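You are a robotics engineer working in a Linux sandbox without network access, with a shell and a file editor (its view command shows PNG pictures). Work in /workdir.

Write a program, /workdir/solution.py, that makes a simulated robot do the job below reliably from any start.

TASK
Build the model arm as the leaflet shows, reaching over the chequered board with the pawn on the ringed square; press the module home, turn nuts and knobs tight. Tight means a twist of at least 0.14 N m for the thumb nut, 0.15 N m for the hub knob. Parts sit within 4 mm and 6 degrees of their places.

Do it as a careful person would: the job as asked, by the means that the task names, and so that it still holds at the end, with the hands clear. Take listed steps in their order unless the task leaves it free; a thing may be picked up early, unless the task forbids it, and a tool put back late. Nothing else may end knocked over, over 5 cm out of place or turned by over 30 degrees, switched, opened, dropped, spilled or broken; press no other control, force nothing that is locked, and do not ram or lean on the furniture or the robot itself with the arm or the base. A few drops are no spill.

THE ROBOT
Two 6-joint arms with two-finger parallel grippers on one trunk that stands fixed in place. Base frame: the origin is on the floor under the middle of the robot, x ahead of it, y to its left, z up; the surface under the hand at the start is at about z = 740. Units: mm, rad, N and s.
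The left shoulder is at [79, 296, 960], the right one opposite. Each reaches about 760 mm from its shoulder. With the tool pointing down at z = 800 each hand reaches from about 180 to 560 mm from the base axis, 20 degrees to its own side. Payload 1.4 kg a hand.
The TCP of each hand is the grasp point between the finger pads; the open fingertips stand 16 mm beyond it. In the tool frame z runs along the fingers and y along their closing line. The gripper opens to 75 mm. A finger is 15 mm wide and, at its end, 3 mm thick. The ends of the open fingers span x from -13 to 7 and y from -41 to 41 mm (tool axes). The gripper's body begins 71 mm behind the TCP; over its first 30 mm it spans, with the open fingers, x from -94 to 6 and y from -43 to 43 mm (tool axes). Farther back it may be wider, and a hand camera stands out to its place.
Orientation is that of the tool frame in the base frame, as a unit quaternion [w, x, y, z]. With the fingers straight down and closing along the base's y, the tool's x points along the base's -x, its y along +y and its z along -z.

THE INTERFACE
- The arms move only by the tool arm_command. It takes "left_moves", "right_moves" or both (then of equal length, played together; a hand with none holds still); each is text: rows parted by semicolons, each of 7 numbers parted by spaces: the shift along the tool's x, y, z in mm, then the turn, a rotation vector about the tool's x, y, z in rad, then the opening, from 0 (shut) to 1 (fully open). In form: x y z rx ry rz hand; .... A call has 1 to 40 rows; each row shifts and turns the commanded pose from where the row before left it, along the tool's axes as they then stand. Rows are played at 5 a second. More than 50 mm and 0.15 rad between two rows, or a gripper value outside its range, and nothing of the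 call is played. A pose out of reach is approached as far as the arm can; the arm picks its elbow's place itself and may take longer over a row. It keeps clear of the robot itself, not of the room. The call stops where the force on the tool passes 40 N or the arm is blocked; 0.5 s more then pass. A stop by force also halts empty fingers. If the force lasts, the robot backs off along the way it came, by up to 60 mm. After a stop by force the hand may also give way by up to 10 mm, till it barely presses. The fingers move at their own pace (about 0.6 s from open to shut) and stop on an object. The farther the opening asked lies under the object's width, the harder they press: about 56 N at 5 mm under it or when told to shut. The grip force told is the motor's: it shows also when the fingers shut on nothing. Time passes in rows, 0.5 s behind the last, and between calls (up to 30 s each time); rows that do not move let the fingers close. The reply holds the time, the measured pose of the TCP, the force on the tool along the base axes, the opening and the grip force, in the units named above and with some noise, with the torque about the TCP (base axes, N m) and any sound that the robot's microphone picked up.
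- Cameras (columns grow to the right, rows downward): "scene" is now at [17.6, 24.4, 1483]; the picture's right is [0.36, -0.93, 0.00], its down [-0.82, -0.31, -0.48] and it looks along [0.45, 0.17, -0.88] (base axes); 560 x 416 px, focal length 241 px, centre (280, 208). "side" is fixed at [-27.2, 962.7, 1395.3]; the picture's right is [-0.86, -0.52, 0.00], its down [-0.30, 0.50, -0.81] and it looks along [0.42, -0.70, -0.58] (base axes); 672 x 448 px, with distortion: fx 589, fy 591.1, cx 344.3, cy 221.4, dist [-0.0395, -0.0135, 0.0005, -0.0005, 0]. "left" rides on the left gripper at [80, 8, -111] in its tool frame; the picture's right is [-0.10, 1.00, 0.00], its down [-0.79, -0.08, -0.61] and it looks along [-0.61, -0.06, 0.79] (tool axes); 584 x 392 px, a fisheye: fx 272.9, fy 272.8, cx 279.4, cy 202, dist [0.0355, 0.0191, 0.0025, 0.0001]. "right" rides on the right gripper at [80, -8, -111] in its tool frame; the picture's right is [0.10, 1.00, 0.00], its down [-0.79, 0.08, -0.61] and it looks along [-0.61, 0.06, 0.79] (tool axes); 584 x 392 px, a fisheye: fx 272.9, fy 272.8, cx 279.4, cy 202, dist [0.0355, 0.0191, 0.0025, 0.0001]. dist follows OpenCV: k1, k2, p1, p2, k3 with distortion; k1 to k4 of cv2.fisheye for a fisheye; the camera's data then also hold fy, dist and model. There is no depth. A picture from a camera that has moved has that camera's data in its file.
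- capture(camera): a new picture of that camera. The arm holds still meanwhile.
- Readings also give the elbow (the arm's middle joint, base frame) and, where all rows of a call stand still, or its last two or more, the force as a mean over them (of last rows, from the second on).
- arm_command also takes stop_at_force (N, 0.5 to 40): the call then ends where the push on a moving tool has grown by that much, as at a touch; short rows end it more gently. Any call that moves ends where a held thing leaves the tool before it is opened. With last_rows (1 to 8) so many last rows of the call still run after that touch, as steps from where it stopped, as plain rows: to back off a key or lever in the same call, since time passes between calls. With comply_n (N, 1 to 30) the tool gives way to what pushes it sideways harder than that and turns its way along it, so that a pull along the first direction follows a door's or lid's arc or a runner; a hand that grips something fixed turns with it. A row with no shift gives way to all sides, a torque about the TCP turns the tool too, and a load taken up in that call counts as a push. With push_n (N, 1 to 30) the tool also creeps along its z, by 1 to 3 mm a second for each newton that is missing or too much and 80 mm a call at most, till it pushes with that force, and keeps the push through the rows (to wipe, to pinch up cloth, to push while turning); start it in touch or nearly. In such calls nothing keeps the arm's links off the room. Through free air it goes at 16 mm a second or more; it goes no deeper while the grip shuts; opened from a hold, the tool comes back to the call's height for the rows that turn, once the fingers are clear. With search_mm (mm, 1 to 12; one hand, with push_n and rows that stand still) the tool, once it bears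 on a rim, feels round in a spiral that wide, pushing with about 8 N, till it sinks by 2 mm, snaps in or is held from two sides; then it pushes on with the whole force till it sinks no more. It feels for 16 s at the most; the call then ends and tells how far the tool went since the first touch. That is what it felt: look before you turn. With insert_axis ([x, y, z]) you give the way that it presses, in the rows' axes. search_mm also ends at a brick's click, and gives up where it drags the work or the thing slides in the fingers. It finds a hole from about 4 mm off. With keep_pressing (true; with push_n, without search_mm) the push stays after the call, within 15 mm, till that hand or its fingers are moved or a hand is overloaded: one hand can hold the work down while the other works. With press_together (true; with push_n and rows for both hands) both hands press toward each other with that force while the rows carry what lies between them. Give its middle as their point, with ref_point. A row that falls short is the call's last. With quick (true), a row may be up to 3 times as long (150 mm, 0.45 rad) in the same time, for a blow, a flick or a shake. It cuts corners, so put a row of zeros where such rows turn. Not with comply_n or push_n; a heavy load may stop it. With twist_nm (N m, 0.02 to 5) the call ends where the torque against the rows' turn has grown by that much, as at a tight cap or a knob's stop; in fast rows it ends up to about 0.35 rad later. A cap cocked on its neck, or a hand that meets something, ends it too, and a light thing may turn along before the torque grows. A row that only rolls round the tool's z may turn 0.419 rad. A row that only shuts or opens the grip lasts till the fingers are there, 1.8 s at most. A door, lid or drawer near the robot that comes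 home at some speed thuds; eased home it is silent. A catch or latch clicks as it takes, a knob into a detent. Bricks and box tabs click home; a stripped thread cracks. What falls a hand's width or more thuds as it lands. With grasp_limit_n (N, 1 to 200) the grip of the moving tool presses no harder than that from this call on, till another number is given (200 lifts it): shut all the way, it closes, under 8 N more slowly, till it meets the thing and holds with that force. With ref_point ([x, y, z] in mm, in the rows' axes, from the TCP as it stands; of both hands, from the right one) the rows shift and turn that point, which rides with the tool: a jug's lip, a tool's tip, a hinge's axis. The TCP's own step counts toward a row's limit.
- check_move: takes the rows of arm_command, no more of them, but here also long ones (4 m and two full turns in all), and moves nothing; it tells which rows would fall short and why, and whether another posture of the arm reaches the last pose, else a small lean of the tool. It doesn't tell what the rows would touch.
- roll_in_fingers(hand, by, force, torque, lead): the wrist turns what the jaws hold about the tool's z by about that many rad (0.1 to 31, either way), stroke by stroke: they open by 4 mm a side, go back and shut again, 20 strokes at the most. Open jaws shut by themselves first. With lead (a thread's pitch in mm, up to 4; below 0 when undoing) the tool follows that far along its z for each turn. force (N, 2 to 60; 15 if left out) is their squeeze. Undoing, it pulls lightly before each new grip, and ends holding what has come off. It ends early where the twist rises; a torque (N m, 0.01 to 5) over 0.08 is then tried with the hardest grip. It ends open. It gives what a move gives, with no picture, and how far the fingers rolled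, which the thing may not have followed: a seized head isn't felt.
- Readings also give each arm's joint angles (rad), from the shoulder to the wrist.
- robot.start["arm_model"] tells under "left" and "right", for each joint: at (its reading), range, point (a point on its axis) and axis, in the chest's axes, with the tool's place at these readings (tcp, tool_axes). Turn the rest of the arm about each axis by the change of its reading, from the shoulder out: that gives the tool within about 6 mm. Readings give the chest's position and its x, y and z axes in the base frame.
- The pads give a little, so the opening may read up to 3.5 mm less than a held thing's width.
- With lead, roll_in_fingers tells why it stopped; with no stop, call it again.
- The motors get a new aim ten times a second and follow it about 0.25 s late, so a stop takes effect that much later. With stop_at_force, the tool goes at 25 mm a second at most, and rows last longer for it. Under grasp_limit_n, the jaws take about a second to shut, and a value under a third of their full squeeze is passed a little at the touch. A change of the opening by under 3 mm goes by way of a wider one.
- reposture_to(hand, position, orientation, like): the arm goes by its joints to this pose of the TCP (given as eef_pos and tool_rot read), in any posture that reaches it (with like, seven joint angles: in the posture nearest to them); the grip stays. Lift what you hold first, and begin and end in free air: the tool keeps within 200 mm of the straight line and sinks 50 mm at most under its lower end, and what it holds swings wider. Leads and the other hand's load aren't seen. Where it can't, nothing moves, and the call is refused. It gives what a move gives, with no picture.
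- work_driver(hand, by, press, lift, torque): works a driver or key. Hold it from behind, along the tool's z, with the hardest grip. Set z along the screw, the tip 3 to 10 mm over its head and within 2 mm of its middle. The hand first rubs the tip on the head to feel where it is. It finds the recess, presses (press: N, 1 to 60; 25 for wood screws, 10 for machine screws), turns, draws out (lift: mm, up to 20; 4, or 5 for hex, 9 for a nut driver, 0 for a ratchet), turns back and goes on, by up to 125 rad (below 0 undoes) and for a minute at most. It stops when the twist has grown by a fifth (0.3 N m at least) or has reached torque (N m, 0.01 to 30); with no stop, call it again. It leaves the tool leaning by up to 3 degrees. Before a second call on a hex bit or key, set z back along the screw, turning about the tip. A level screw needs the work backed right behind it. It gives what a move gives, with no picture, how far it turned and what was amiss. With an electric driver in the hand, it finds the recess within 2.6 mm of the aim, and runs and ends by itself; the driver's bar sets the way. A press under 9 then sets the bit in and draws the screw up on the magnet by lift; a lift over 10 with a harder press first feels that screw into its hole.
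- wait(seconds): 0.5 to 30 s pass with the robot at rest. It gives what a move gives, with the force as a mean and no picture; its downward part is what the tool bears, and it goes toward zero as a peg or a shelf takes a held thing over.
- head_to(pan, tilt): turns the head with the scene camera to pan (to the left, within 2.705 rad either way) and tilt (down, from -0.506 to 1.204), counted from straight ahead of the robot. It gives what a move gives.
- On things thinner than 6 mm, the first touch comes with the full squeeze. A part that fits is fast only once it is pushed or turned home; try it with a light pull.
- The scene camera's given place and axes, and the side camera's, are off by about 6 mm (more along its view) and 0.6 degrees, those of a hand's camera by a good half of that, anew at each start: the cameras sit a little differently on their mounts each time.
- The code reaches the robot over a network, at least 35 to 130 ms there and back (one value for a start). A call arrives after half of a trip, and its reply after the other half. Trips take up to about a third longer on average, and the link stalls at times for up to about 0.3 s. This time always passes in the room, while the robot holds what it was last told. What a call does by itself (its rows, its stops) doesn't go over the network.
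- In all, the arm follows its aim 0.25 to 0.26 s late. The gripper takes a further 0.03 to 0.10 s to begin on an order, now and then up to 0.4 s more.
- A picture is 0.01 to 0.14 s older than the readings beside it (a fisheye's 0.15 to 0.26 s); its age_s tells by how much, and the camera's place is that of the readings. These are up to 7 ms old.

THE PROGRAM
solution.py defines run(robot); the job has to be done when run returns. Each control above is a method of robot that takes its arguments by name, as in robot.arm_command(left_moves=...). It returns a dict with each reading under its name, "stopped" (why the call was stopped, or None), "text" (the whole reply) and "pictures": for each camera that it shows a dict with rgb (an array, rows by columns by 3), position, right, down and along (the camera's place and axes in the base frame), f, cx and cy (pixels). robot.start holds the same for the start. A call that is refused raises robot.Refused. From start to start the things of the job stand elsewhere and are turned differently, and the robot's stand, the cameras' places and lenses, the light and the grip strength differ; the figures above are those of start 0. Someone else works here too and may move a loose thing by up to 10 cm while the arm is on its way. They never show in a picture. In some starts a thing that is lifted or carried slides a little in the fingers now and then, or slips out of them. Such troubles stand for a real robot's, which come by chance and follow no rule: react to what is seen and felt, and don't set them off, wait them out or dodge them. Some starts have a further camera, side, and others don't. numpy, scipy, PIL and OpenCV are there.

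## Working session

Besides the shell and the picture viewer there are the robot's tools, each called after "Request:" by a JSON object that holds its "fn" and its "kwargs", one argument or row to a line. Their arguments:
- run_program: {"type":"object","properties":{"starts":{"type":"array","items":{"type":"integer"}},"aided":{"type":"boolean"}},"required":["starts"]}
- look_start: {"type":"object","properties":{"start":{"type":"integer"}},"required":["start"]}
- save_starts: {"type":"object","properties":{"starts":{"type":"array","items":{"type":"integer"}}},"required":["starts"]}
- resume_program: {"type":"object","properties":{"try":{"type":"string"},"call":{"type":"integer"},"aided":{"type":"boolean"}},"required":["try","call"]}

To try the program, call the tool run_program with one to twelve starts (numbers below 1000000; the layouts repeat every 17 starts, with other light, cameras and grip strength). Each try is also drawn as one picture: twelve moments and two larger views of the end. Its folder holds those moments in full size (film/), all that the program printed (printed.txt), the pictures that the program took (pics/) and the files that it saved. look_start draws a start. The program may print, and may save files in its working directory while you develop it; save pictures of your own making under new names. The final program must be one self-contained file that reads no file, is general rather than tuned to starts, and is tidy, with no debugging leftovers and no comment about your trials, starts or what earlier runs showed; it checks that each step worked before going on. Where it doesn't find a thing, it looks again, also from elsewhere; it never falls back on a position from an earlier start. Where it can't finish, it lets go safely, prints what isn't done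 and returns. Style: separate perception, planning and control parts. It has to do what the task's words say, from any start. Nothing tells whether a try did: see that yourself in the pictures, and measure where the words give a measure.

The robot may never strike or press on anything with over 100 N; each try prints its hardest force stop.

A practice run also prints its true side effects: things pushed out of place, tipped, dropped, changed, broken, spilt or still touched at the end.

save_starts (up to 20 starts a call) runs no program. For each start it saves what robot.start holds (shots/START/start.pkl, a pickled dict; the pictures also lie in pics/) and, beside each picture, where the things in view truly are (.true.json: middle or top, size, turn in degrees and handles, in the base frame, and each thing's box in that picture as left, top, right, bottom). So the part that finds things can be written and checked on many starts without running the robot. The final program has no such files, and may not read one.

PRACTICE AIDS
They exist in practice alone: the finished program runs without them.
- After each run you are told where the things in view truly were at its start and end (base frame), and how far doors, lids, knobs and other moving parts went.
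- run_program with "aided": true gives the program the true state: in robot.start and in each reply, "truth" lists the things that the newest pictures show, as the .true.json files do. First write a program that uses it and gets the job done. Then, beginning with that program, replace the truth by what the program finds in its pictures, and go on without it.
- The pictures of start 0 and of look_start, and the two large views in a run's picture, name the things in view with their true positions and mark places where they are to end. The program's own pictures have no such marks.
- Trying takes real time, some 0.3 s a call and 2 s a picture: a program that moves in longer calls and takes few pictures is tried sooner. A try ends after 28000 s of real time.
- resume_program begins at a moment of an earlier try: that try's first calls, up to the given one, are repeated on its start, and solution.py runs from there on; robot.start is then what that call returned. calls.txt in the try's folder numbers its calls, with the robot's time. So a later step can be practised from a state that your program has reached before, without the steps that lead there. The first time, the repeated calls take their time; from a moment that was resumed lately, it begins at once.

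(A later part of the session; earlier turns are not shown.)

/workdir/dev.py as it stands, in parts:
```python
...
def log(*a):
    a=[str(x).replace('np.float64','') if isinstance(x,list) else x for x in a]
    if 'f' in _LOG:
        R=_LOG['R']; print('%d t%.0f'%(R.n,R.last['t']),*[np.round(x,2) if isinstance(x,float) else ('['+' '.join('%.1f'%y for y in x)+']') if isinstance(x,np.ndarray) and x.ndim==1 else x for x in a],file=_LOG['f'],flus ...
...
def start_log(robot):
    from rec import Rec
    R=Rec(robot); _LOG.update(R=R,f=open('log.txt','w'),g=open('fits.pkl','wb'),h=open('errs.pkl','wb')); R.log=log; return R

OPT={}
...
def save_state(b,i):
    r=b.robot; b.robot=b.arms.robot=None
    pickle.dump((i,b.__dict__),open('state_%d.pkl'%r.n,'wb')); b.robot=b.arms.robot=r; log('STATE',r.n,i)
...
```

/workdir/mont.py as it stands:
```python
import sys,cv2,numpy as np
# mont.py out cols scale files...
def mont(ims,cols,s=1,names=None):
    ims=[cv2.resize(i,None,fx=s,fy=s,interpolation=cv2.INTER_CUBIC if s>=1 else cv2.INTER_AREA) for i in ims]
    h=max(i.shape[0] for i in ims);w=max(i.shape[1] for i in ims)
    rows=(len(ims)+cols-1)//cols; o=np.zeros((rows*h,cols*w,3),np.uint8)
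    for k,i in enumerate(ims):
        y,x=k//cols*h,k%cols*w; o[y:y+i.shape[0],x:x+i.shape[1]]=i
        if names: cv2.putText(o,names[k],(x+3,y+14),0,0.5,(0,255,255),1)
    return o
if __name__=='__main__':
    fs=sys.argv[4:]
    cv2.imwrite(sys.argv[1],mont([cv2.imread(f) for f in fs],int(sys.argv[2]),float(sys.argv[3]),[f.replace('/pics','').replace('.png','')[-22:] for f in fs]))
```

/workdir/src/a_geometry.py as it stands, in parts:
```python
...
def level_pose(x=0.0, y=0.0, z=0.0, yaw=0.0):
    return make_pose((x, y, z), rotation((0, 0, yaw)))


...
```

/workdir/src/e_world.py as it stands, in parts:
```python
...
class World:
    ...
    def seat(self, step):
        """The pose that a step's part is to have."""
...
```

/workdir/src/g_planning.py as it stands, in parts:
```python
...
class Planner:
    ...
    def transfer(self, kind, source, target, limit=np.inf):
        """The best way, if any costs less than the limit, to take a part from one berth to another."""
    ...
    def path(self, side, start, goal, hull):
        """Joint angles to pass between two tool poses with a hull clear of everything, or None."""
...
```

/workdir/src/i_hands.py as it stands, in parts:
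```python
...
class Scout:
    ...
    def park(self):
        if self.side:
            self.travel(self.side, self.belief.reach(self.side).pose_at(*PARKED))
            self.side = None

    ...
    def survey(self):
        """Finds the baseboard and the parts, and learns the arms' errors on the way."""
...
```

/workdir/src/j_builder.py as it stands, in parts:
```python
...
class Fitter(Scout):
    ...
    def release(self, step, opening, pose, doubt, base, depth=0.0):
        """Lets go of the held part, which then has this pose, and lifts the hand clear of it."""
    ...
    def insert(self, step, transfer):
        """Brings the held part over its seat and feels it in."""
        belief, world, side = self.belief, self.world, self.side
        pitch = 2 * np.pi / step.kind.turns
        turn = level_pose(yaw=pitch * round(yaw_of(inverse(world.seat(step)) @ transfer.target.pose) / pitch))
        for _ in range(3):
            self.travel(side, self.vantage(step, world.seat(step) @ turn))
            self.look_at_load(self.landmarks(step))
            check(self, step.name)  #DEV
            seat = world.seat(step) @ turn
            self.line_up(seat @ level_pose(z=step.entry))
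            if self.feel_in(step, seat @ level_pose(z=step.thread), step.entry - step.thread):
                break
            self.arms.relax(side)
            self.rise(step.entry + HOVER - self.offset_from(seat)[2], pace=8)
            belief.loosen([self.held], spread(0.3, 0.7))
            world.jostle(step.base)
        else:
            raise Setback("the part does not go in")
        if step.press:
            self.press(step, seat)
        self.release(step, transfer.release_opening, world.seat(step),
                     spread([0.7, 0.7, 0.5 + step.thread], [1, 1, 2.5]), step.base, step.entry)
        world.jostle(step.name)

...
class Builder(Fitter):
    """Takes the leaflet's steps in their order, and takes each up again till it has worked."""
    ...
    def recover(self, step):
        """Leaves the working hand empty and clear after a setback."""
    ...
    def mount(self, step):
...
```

```bash
cd /workdir; cat src/g_planning.py src/f_kinematics.py
```

```text
# =============================================================================
# Planning: grasps, stopovers and paths
# =============================================================================

LEANS = np.array([-33, -24, -12, 0, 8, 16, 24, 32, 39, 45, 50, 56]) * DEG
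JAW_GAPS = (10.0, 6.0, 3.5)
HOVER = 12.0
LEAST_MARGIN = 0.04
FURNITURE = (block(600, 0, 1000, 1800, TABLE_Z - 50, TABLE_Z) + block(0, 0, 330, 900, 600, 905)
             + block(0, 0, 100, 110, 900, 1500) + block(60, 300, 130, 130, 900, 1030)
             + block(60, -300, 130, 130, 900, 1030))


@dataclass
class Berth:
    """A pose of a part at rest, and how far it has to rise to come free."""
    pose: np.ndarray
    depth: float = 0.0


@dataclass
class Transfer:
    """One pick and place, with the tool's pose in the part's frame before and after the jaws shut."""
    cost: float
    side: str
    grip: Grip
    approach: np.ndarray
    grasp: np.ndarray
    target: Berth
    pick_opening: float
    release_opening: float


def grasp_of(grip, yaw, lean, roll=0.0):
    """The tool's pose with the end of the fingers over the grip's middle, at the tips' height."""
    axes = rotation((0, 0, yaw)) @ rotation((roll, 0, 0)) @ leaning_axes(lean)
    anchor = axes @ (np.clip(lean / (8 * DEG), -4, 2.5) - 0.5, 0, FINGERTIP)
    lowest = min(axes[2] @ (x, side * (grip.width / 2 + 9), FINGERTIP)
                 for x in (-7, FINGER_FRONT) for side in (-1, 1))
    return make_pose((grip.x - anchor[0], grip.y - anchor[1], grip.tip - lowest), axes)


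@cache
def grasps_of(kind):
    """Grips, each with a row of equivalent grasps: as the part is held, and as it is approached."""
    yaws = {"y": (0, 180), "x": (90, 270), "any": range(0, 360, 10)}
    symmetries = np.array([level_pose(yaw=2 * np.pi * turn / kind.turns) for turn in range(kind.turns)])
    grips, *grasps = zip(*(
        (grip, symmetries @ grasp_of(grip, yaw * DEG, lean),
         symmetries @ grasp_of(grip, yaw * DEG + grip.swing, lean, grip.roll))
        for grip in kind.grips for yaw in yaws[grip.across]
        if yaw - yaws[grip.across][0] < 360 / kind.turns for lean in LEANS))
    return grips, *np.array(grasps)


def widest_opening(kind, grip, grasp):
    """How far the hand can open at a grasp and stay clear of the rest of the part."""
    widest = 0
    for jaw_gap in sorted(JAW_GAPS):
        if kind.shape.gap(hand_hull(grip.width + 2 * jaw_gap), raised(grasp, 2), 2) < 1.5:
            return widest
        widest = grip.width + 2 * jaw_gap
    return FULL_OPENING


def headroom(kind, grip, berth):
    """How far the hand rises at a berth to be clear of it, with the part or without."""
    return max(berth.depth, kind.shape.height - grip.tip) + HOVER


def reach_cost(reach, tools, rise):
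    """How awkward tool poses are for an arm that also has to rise from them."""
    margin = np.minimum(*(reach.margin(tools + np.multiply.outer(height, level_pose(z=1) - np.eye(4)))
                          for height in (-6, rise)))
    lean = np.arccos(np.clip(-tools[..., 2, 2], -1, 1))
    cost = 0.8 * np.maximum(1 - margin / 0.16, 0) + (lean / (38 * DEG)) ** 2
    return np.where(margin > LEAST_MARGIN, cost, np.inf)


class Planner:
    """Plans for one part, among the things that stand round it."""

    def __init__(self, reaches, obstacles):
        self.reaches, self.things = reaches, obstacles
        self.obstacles = obstacles + FURNITURE
        self._openings = {}

    def opening_at(self, tool, width, widest):
        """The cost of the tightness round a grip, and how far the hand can open there."""
        key = width, widest, *np.rint(tool[:3].ravel() * 50)
        if key not in self._openings:
            best = np.inf, None
            for cost, jaw_gap in zip((0, 0.1, 0.4), JAW_GAPS):
                opening = width + 2 * jaw_gap
                if cost >= best[0] or opening > widest:
                    continue
                gap = self.obstacles.gap(hand_hull(opening), raised(tool, 3), 4)
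                if gap > 1.5 and self.obstacles.gap(hand_hull(opening), raised(tool, 35), 2) > 1.5:
                    best = min(best, (cost + 0.3 * (4 - gap), opening))
            self._openings[key] = best
        return self._openings[key]

    def _best_turn(self, tools, costs, width, widest):
        """Cost, index and opening of the best of some equivalent tool poses."""
        best = np.inf, 0, None
        for index in np.argsort(costs):
            if costs[index] >= best[0]:
                break
            cost, opening = self.opening_at(tools[index], width, widest)
            if costs[index] + cost < best[0]:
                best = costs[index] + cost, index, opening
        return best

    def _options(self, kind, source, target):
        """Every hand and grasp with its least cost and, for both ends, its poses and costs."""
        grips, held, approached = grasps_of(kind)
        for side, reach in self.reaches.items():
            ends = []
            for berth, grasps, weight in ((source, approached, 0.6), (target, held, 1.0)):
                rise = np.array([[headroom(kind, grip, berth)] for grip in grips])
                ends += berth.pose @ grasps, weight * reach_cost(reach, berth.pose @ grasps, rise)
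            least = ends[1].min(1) + ends[3].min(1)
            for i in np.flatnonzero(least < np.inf):
                yield least[i] + grips[i].cost, side, grips[i], held[i], *(end[i] for end in ends)

    def transfer(self, kind, source, target, limit=np.inf):
        """The best way, if any costs less than the limit, to take a part from one berth to another."""
        best = None
        options = sorted(self._options(kind, source, target), key=lambda option: option[0])
        for least, side, grip, held, picks, pick_costs, places, place_costs in options:
            if least >= limit:
                break
            span = (grip.width + 18 * abs(np.sin(grip.swing))) / np.cos(grip.swing)
            widest = widest_opening(kind, grip, held[0])
            pick_cost, i, pick_opening = self._best_turn(picks, pick_costs, round(span), widest)
            swung = picks[i] @ inverse(held[i])
            if pick_cost >= limit or grip.swing and self.things.gap(kind.shape, swung, 3) < 3:
                continue
            place_cost, j, release_opening = self._best_turn(places, place_costs, grip.width, widest)
            if pick_cost + place_cost + grip.cost < limit:
                limit = pick_cost + place_cost + grip.cost
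                best = Transfer(limit, side, grip, inverse(source.pose) @ picks[i], held[i],
                                Berth(places[j] @ inverse(held[i]), target.depth),
                                pick_opening, min(release_opening, grip.width + 12))
        return best

    def free_spots(self, kind, table, turns):
        """Berths on the table, well clear of everything, before each arm and between the two."""
        blocked = (footprint(self.things) | (table == 0)).astype(np.float32)
        half = int((kind.shape.radius + 30) / CELL)
        centred = level_pose(*-kind.shape.middle[:2])
        for yaw in np.arange(0, 359 / turns, 30) * DEG:
            turn = level_pose(yaw=yaw) @ centred
            cells = footprint(kind.shape.at(turn), -CELL * half, (2 * half + 1,) * 2)
            room = cv2.dilate(cells, round_kernel(18)).astype(np.float32)
            spots = MAP_CORNER + CELL * np.argwhere(cv2.filter2D(blocked, -1, room) < 0.5)
            anchors = (300, 0), (400, 0), (380, 280), (380, -280)
            for index in {norm(spots - anchor).argmin() for anchor in anchors if len(spots)}:
                yield Berth(level_pose(*spots[index], TABLE_Z) @ turn)

    def route(self, kind, source, target, table):
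        """The transfers to the target: one, or two by way of a stopover on the table."""
        direct = self.transfer(kind, source, target)
        best, limit = ([direct], direct.cost - 1.2) if direct else ([], np.inf)
        if limit < 0.5:
            return best

        def least_cost(spot):
            return sum(min((option[0] for option in self._options(kind, *leg)), default=np.inf)
                       for leg in ((source, spot), (spot, target)))

        spots = [(least_cost(spot), spot) for spot in self.free_spots(kind, table, kind.turns)]
        for least, spot in sorted(spots, key=lambda entry: entry[0]):
            first = least < limit - 0.2 and self.transfer(kind, source, spot, limit)
            second = first and self.transfer(kind, first.target, target, limit - first.cost)
            if second:
                best, limit = [first, second], first.cost + second.cost
        return best

    def resting_place(self, kind, side, grasp, width, table):
        """The best spot on the table for a part that a hand holds by this grasp, or None."""
        def cost(spot):
            tool = spot.pose @ grasp
            return (reach_cost(self.reaches[side], tool, kind.shape.height + HOVER)
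                    + self.opening_at(tool, width, FULL_OPENING)[0])

        spot = min(self.free_spots(kind, table, 1), key=cost, default=None)
        return spot if spot and cost(spot) < np.inf else None

    def vantage(self, side, tool, hull, blinds, camera, marks):
        """A tool pose near this one from which its camera sees the marks past the blinds."""
        away = unit(tool[:3, :3] @ camera[:3, 3] * (-1, -1, 0))
        shifts = [away * ahead + np.cross(UP, away) * aside + UP * rise
                  for ahead in (0, 12) for aside in (0, -22, 22) for rise in (0, 10, 20)]

        def worth(shift):
            pose = shifted(tool, shift)
            if shift.any() and (self.reaches[side].margin(pose) < LEAST_MARGIN
                                or self.obstacles.gap(hull, pose, 8) < 8):
                return -np.inf
            hidden = blinds.hides(transform(inverse(pose), marks), camera[:3, 3], 2.5)
            return -hidden.sum() / (len(marks) + 1) - norm(shift) / 100

        return shifted(tool, max(shifts, key=worth))

    def stroke(self, grip, seat):
        """The hand, its first pose and the angle of the best clockwise stroke on a nut or knob."""
        step, best = 10 * DEG, (0, None, None, 0)
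        for lean, (side, reach) in itertools.product(sorted(LEANS, key=abs), self.reaches.items()):
            ease = np.cos(lean) ** 4
            if best[0] >= ease * LONGEST_STROKE:
                break
            tools = np.array([seat @ grasp_of(grip, -yaw, lean) for yaw in np.arange(36) * step])
            free = [cost < np.inf and self.obstacles.gap(hand_hull(grip.width + 2 * STROKE_GAP), tool, 4) > 3
                    for tool, cost in zip(tools, reach_cost(reach, tools, 22))]
            for first in range(len(tools)):
                angle = min((np.argmin(np.r_[np.roll(free, -first), False]) - 1) * step, LONGEST_STROKE)
                if ease * angle > best[0]:
                    best = ease * angle, side, tools[first], angle
        return best[1:]

    def path(self, side, start, goal, hull):
        """Joint angles to pass between two tool poses with a hull clear of everything, or None."""
        reach = self.reaches[side]
        ends = [(pose[:3, 3], self.obstacles.gap(hull, pose, PATH_GAP)) for pose in (start, goal)]
        near = norm(goal[:2, 3] - start[:2, 3]) < 50
        lowest = max(start[2, 3], goal[2, 3], TABLE_Z + CRUISE_HEIGHT + hull.height)
        routes = ([lifted(reach, start, lowest + rise, radius), lifted(reach, goal, lowest + rise, radius)]
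                  for rise in (10, 40, 70, 100, 140, 190) for radius in (np.inf, 420, 320))
        for vias in itertools.chain([[]] * int(near), routes):
            corners = reach.joints(np.array([start, *vias, goal]))
            if not np.isnan(corners).any() and all(reach.margin(via) > 0 for via in vias):
                if all(self._leg_is_clear(reach, *leg, hull, ends) for leg in itertools.pairwise(corners)):
                    return corners
        return None

    def _leg_is_clear(self, reach, first, last, hull, ends):
        count = int(norm((last - first) * JOINT_LEVERS) / 18) + 2
        for joints in np.linspace(first, last, count)[1:]:
            tool = reach.forward(joints)
            needed = min(PATH_GAP, *(gap - 2 + 0.12 * norm(tool[:2, 3] - end[:2]) for end, gap in ends))
            if self.obstacles.gap(hull, tool, max(needed, 1)) < needed:
                return False
        return True


LONGEST_STROKE = 200 * DEG
STROKE_GAP = 5.0
PATH_GAP = 16.0
CRUISE_HEIGHT = 45.0
JOINT_LEVERS = np.array([500, 450, 350, 250, 200, 120])


def lifted(reach, tool, height, radius):
    """A tool pose at this height and within this radius, leaning as little more as need be."""
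    out = reach.outward(tool[:3, 3])
    excess = max((tool[:3, 3] - reach.base) @ out - radius, 0)
    tool = shifted(tool, UP * (height - tool[2, 3]) - out * excess)
    poses = [turned(tool, np.cross(out, UP) * lean * DEG, tool[:3, 3])
             for lean in (0, 6, -6, 12, -12, 20, 30, 40, 50, 60, 75)]
    return poses[np.argmax(reach.margin(poses) > LEAST_MARGIN)]
# =============================================================================
# Planning: what an arm can reach
# =============================================================================

MOVING_JOINTS = [0, 1, 3, 4, 5, 6]
LINK_MASSES = np.array([1.4, 1.0, 0.45, 0.4, 0.7])
LEAST_ELBOW_BEND = 0.42
PAST_THE_MIDDLE = 190


class Kinematics:
    """One arm: a turntable, three pitch joints, a sideways wrist joint and a roll joint."""

    def __init__(self, model, chest):
        self.rest = np.array(model["at"])[MOVING_JOINTS]
        self.limits = np.array(model["range"])[MOVING_JOINTS]
        self.limits[2, 0] = max(self.limits[2, 0], LEAST_ELBOW_BEND)
        self.points = transform(chest, np.array(model["point"])[MOVING_JOINTS])
        self.axes = unit(np.array(model["axis"])[MOVING_JOINTS]) @ chest[:3, :3].T
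        self.tool = chest @ make_pose(model["tcp"], orthonormal(np.transpose(model["tool_axes"])))
        self.base = self.points[0]
        wrist = self.points[5] + self.axes[5] * ((self.points[4] - self.points[5]) @ self.axes[5])
        self.wrist = transform(inverse(self.tool), wrist)
        self.shoulder = np.array([norm((self.points[1] - self.base)[:2]), self.points[1, 2]])
        self.lengths = norm(np.diff(np.vstack([self.points[1:4], wrist]), axis=0))
        self.rest_angles = self._angles(self.tool)
        self.signs = np.sign([wrap(self._angles(self.forward(self.rest + step)) - self.rest_angles)[i]
                              for i, step in enumerate(0.02 * np.eye(6))])

    def chain(self, joints):
        """A point on each joint's axis, the axes, and the tool's pose."""
        motion, points, axes = np.eye(4), [], []
        for point, axis, angle in zip(self.points, self.axes, joints - self.rest):
            points.append(transform(motion, point))
            axes.append(motion[:3, :3] @ axis)
            motion = turned(motion, axes[-1] * angle, points[-1])
        return np.array(points), np.array(axes), motion @ self.tool

    def forward(self, joints):
        return self.chain(joints)[2]

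    def jacobian_and_load(self, joints):
        """The tool's step per rad of each joint, gravity's torque (N m) on each, the tool's pose."""
        points, axes, tool = self.chain(joints)
        middles = np.vstack([(points[1:3] + points[2:4]) / 2, points[4:], points[5] + 30 * tool[:3, 2]])
        borne = np.triu(np.tile(LINK_MASSES, (6, 1)), -1)
        moments = 9.81e-3 * (borne @ middles - borne.sum(1)[:, None] * points)
        load = moments[:, 0] * axes[:, 1] - moments[:, 1] * axes[:, 0]
        return np.c_[np.cross(axes, tool[:3, 3] - points), axes].T, load, tool

    def _angles(self, poses):
        """The arm's geometric angles at tool poses; NaN beyond its reach."""
        wrist = poses[..., :3, :3] @ self.wrist + poses[..., :3, 3]
        offset = (wrist - self.base) * (1, 1, 0)
        out = unit(offset)
        aside = np.cross(UP, out)
        finger, closing = poses[..., :3, 2], poses[..., :3, 1]
        pitch = np.arctan2(finger[..., 2], (finger * out).sum(-1))
        swing = np.arcsin((finger * aside).sum(-1).clip(-1, 1))
        roll = np.arctan2((np.cross(aside, closing) * finger).sum(-1), (aside * closing).sum(-1))
        upper, fore, hand = self.lengths
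        ahead = norm(offset) - self.shoulder[0] - hand * np.cos(pitch)
        above = wrist[..., 2] - self.shoulder[1] - hand * np.sin(pitch)
        cosine = (ahead ** 2 + above ** 2 - upper ** 2 - fore ** 2) / (2 * upper * fore)
        bend = np.where(np.abs(cosine) < 1, np.arccos(np.clip(cosine, -1, 1)), np.nan)
        lift = np.arctan2(above, ahead) + np.arctan2(fore * np.sin(bend), upper + fore * np.cos(bend))
        return np.stack([np.arctan2(out[..., 1], out[..., 0]), lift, bend,
                         pitch - lift + bend, swing, roll], -1)

    def joints(self, poses):
        return self.rest + self.signs * (self._angles(np.asarray(poses)) - self.rest_angles)


class Reach:
    """Kinematics in terms of the tool's true poses and the joints' readings."""

    def __init__(self, arm, offsets, mount, extension):
        self.arm, self.offsets, self.mount, self.extension = arm, offsets, mount, extension
        self.base = arm.base
        self.low = arm.limits[:, 0] - offsets.clip(max=0)
        self.high = arm.limits[:, 1] - offsets.clip(min=0)

    def joints(self, poses):
        return self.arm.joints(inverse(self.mount) @ poses @ inverse(self.extension)) - self.offsets

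    def forward(self, joints):
        return self.mount @ self.arm.forward(joints + self.offsets) @ self.extension

    def margin(self, poses):
        """How far the joint nearest to its end is from it; negative out of reach."""
        poses = np.asarray(poses)
        joints = self.joints(poses)
        room = np.minimum(joints - self.low, self.high - joints).min(-1)
        own_side = poses[..., 1, 3] * np.sign(self.base[1]) + PAST_THE_MIDDLE
        return np.nan_to_num(np.minimum(room, own_side / 400), nan=-1.0)

    def outward(self, point):
        return unit((point - self.base) * (1, 1, 0))

    def pose_at(self, bearing, radius, height, lean):
        """A tool pose by its bearing (degrees, toward the arm's own side) and outward lean."""
        turn = level_pose(*self.base[:2], 0, bearing * DEG * np.sign(self.base[1]))
        return turn @ make_pose((radius, 0, height), leaning_axes(lean * DEG))


def leaning_axes(lean):
    """The axes of a tool that has its camera toward -x and points down and, by the lean, along x."""
    return rotation((0, -lean, 0)) @ np.diag([-1.0, 1.0, -1.0])
```

```bash
cd /workdir; cat src/e_belief.py rec.py; sed -n 1,125p src/a_geometry.py | grep -n "^def \|^[A-Z_]* =" 
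```

```text
# =============================================================================
# Perception: where the hands and the parts are believed to be
# =============================================================================

SIDES = ("left", "right")

# How far an arm's true pose may be from its reading, as standard deviations.
JOINT_OFFSET = np.array([0.5, 0.7, 0.7, 3.0, 2.2, 2.4]) * DEG
JOINT_SAG = np.array([0.01, 0.1, 0.2, 0.8, 0.8, 0.5]) * DEG
JOINT_PLAY = np.array([0.08, 0.03, 0.03, 0.04, 0.06, 0.06]) * DEG
BASE_ERROR = np.r_[14, 7, 8, np.array([0.4, 1.0, 0.5]) * DEG]
LOCAL_ERROR = np.r_[0.6, 0.6, 0.6, np.full(3, 0.11) * DEG]
FLEX_ERROR = np.array([0.04, 0.03])
LENGTH_ERROR = 4.0
ARM_ERRORS = np.r_[JOINT_OFFSET, JOINT_SAG, JOINT_PLAY, BASE_ERROR, FLEX_ERROR, LENGTH_ERROR,
                   LOCAL_ERROR]
USUAL_FLEX = 0.12  # mm that the links yield, unseen by the motors, to 1 N from below
PLAY_TRAVEL = 0.004


@dataclass
class Posture:
    """An arm as its motors tell it; `play` is the way (-1 to 1) that each joint went last."""
    pose: np.ndarray
    joints: np.ndarray
    play: np.ndarray
    force: np.ndarray


class Belief:
    """A Kalman filter over the errors of the arms' readings and the poses of things.

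    A thing's pose is kept in the base frame or, if it rides on a hand as a
    camera or a held part does, in that hand's tool frame.
    """

    def __init__(self, kinematics):
        self.kinematics = kinematics
        self.postures, self.poses, self.carriers = {}, {}, {}
        self.errors = {side: np.zeros(len(ARM_ERRORS)) for side in SIDES}
        self.rows = {side: np.arange(len(ARM_ERRORS)) + i * len(ARM_ERRORS)
                     for i, side in enumerate(SIDES)}
        self.covariance = np.diag(np.tile(ARM_ERRORS, 2) ** 2)
        self._tools = {}

    def _true_tool(self, side, posture):
        """The tool's true pose at a posture, and its step per unit of each of the arm's errors."""
        arm = self.kinematics[side]
        offset, sag, play, others = np.split(self.errors[side], [6, 12, 18])
        _, load, nominal = arm.jacobian_and_load(posture.joints)
        jacobian, _, bent = arm.jacobian_and_load(posture.joints + offset + sag * load
                                                  + play * posture.play)
        tool = bent @ inverse(nominal) @ posture.pose
        shifts = np.c_[posture.force * (1, 1, 0), posture.force * UP, tool[:3, 2]]
        rest = np.c_[step_carrier(tool[:3, 3] - arm.base), np.eye(6, 3) @ shifts, np.eye(6)]
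        return (stepped(raised(tool, USUAL_FLEX * posture.force[2]), rest @ others),
                np.c_[jacobian, jacobian * load, jacobian * posture.play, rest])

    def _posture_after(self, side, pose, joints, force):
        last = self.postures.get(side, Posture(pose, joints, np.zeros(6), force))
        play = (last.play + (joints - last.joints) / PLAY_TRAVEL).clip(-1, 1)
        return Posture(pose, joints, play, force)

    def arm_moved(self, side, pose, joints, force=np.zeros(3)):
        posture = self._posture_after(side, pose, joints, force)
        step = step_between(self.postures.get(side, posture).pose, pose)
        travel = norm(step[:3]) + 150 * norm(step[3:])
        kept = np.exp(-travel / 200 - 0.03 * min(travel, 1))
        local = self.rows[side][-6:]
        self.errors[side][-6:] *= kept
        self.covariance[local] *= kept
        self.covariance[:, local] *= kept
        self.covariance[local, local] += (1 - kept ** 2) * LOCAL_ERROR ** 2
        self.postures[side] = posture
        self._tools[side] = self._true_tool(side, posture)

    def tool(self, side, posture=None):
        return (self._true_tool(side, posture) if posture else self._tools[side])[0]

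    def reading_for(self, side, tool):
        """The pose that the arm will read when its tool truly has this pose."""
        reading = stepped(tool, step_between(self.tool(side), self.postures[side].pose))
        for _ in range(2):
            joints = self.kinematics[side].joints(reading)
            if not np.isnan(joints).any():
                posture = self._posture_after(side, reading, joints, np.zeros(3))
                reading = stepped(reading, step_between(self.tool(side, posture), tool))
        return reading

    def reach(self, side):
        """The arm's kinematics, corrected by the larger of its errors."""
        arm = self.kinematics[side]
        offset, sag, _, base, _, length, _ = np.split(self.errors[side], [6, 12, 18, 24, 26, 27])
        return Reach(arm, offset + sag * arm.jacobian_and_load(self.postures[side].joints)[1],
                     shifted(turned(np.eye(4), base[3:], arm.base), base[:3]), level_pose(z=length[0]))

    def pose(self, thing):
        side = self.carriers.get(thing)
        return self.tool(side) @ self.poses[thing] if side else self.poses[thing]

    def _rates(self, thing, point):
        """The step of a thing or a hand, referred to a point, per unit of each state."""
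        rates = np.zeros((6, len(self.covariance)))
        if thing in SIDES:
            lever = point - self.tool(thing)[:3, 3]
            rates[:, self.rows[thing]] = step_carrier(lever) @ self._tools[thing][1]
        elif thing is not None:
            side = self.carriers.get(thing)
            axes = self.tool(side)[:3, :3] if side else np.eye(3)
            rates = self._rates(side, point)
            rates[:, self.rows[thing]] = (step_carrier(point - self.pose(thing)[:3, 3])
                                          @ np.kron(np.eye(2), axes))
        return rates

    def put(self, thing, pose, doubt, moves_with=None, carrier=None):
        """Sets a thing's pose in the base frame; it shares the error of `moves_with`."""
        if thing not in self.rows:
            self.rows[thing] = len(self.covariance) + np.arange(6)
            self.covariance = np.pad(self.covariance, (0, 6))
        frame = self.tool(carrier) if carrier else np.eye(4)
        to_frame = np.kron(np.eye(2), frame[:3, :3].T)
        rates = to_frame @ (self._rates(moves_with, pose[:3, 3]) - self._rates(carrier, pose[:3, 3]))
        rows = self.rows[thing]
        self.covariance[rows] = rates @ self.covariance
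        self.covariance[:, rows] = self.covariance @ rates.T
        self.covariance[np.ix_(rows, rows)] += to_frame @ doubt @ to_frame.T
        self.poses[thing], self.carriers[thing] = inverse(frame) @ pose, carrier

    def loosen(self, things, doubt, pivot=None):
        """The things may have moved, as one, by a step with this covariance about a point."""
        pivot = self.pose(things[0])[:3, 3] if pivot is None else pivot
        effect = np.zeros((len(self.covariance), 6))
        for thing in things:
            side = self.carriers.get(thing)
            axes = self.tool(side)[:3, :3] if side else np.eye(3)
            effect[self.rows[thing]] = (np.kron(np.eye(2), axes.T)
                                        @ step_carrier(self.pose(thing)[:3, 3] - pivot))
        self.covariance += effect @ doubt @ effect.T

    def doubt(self, thing, observer):
        """Covariance of the thing's pose relative to a camera, a hand or another thing."""
        point = self.pose(thing)[:3, 3]
        rates = self._rates(thing, point) - self._rates(observer, point)
        return rates @ self.covariance @ rates.T

    def learn(self, thing, observer, doubt_before, pose, doubt_after):
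        """Takes in a better estimate of the thing's pose as the observer finds it."""
        point = self.pose(thing)[:3, 3]
        rates = self._rates(thing, point) - self._rates(observer, point)
        gain = np.linalg.solve(doubt_before, rates @ self.covariance).T
        change = gain @ step_between(self.pose(thing), pose)
        self.covariance -= gain @ (doubt_before - doubt_after) @ gain.T
        self.covariance = (self.covariance + self.covariance.T) / 2
        for key, rows in self.rows.items():
            if key in SIDES:
                self.errors[key] += change[rows]
                self._tools[key] = self._true_tool(key, self.postures[key])
            else:
                self.poses[key] = stepped(self.poses[key], change[rows])

    def measure(self, thing, observer, pose, noise):
        """Takes in a measurement of the thing's pose relative to the observer."""
        before = self.doubt(thing, observer) + spread(0.01, 0.01)
        gain = before @ np.linalg.inv(before + noise)
        found = stepped(self.pose(thing), gain @ step_between(self.pose(thing), pose))
        self.learn(thing, observer, before, found, before - gain @ before)
"""Development only: records every call and reply."""
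import pickle,time
class Rec:
    def __init__(s,robot):
        s._r=robot; s.start=robot.start; s.Refused=robot.Refused; s.tag=''; s._f=open('rec.pkl','wb'); s.n=0; s.last=robot.start
        pickle.dump(robot.start,open('start.pkl','wb'))
    def __getattr__(s,name):
        def call(**kw):
            r=getattr(s._r,name)(**kw); s.n+=1
            if 't' in r: s.last=r
            s.truth=r.get('truth')
            if name!='capture':
                x=[l for l in r['text'].split('\n') if not l.startswith(('t:','left_','right_','left joints','right joints','chest','head pan'))]
                if x and 'log' in s.__dict__: s.log('  TEXT',' | '.join(x)[:400])
            q=dict(r); q['pictures']={k:{a:b for a,b in p.items() if a!='rgb'} for k,p in r.get('pictures',{}).items()}
            pickle.dump(dict(n=s.n,name=name,kw=kw,tag=s.tag,reply=q),s._f); s._f.flush()
            return r
        return call
22:DEG = np.pi / 180
23:UP = np.array([0.0, 0.0, 1.0])
26:def norm(v):
30:def unit(v):
35:def wrap(angle, period=2 * np.pi):
39:def rotation(vector):
43:def rotation_vector(matrix):
52:def orthonormal(matrix):
57:def make_pose(position=(0, 0, 0), axes=None):
65:def level_pose(x=0.0, y=0.0, z=0.0, yaw=0.0):
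69:def quaternion_pose(position, quaternion):
74:def inverse(pose):
78:def transform(pose, points):
82:def yaw_of(pose):
86:def tilt_of(pose):
90:def shifted(pose, shift):
94:def raised(pose, height):
98:def turned(pose, vector, pivot):
104:def stepped(pose, step):
109:def step_between(start, end):
113:def step_carrier(lever):
121:def spread(shift, turn_deg, axes=None):
```

```bash
cd /workdir; python - <<'E'
import re
p='src/j_builder.py'; s=open(p).read()
s=s.replace("self.release(step, transfer.release_opening, world.seat(step),\n","self.release(step, transfer.release_opening, world.seat(step) @ level_pose(z=step.thread),\n")
open(p,'w').write(s)
E
cat > devrun.py <<'E'
from dev import *
import traceback
def go(b,R,first=0,last=99):
    out=[]
    for i,step in list(enumerate(STEPS))[first:last]:
        save_state(b,i); t0=R.last['t']
        try: b.mount(step); out.append('%d:%.0f'%(i,R.last['t']-t0))
        except Setback as e:
            out.append('%d FAIL %s'%(i,e)); log('FAIL',step.name,e)
            try: b.recover(step)
            except Setback as e: log('FAIL recover',e); break
            if i>3: break
        except Exception:
            log(traceback.format_exc()); out.append('%d CRASH'%i); break
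    else:
        save_state(b,min(last,len(STEPS)))
    print(' '.join(out))
    try: b.park()
    except Exception as e: log('park',e)
def number(): return int(os.getcwd().split('start')[-1])
E
cat > solution.py <<'E'
import sys; sys.path.insert(0,'/workdir')
from devrun import *
def run(robot):
    n=number(); OPT.update(row=(0.25,0.4)[n%2],more=(0,4,10)[n%3])
    R=start_log(robot); b=Builder(R); b.survey(); go(b,R)
E
time python fake.py 6 0 2>&1 | tail -30
```

```text
 stroke left 200.0 0.0003418603926037462
 stroke left 200.0 24.000032991970482
 stroke left 200.0 0.0003418603926037462
 stroke left 189.99999999999997 7.999914630048165
6 t 803.9999999999997 82 431 cpu 18.688406705856323
 stroke left 200.0 0.0002473454603335909
 stroke left 200.0 24.000083392136446
 stroke left 200.0 0.0002473454603335909
 stroke left 200.0 8.000041691907473
0 t 782.7999999999998 82 429 cpu 15.406005144119263
real	0m34.935s
user	0m34.631s
sys	0m0.195s
```

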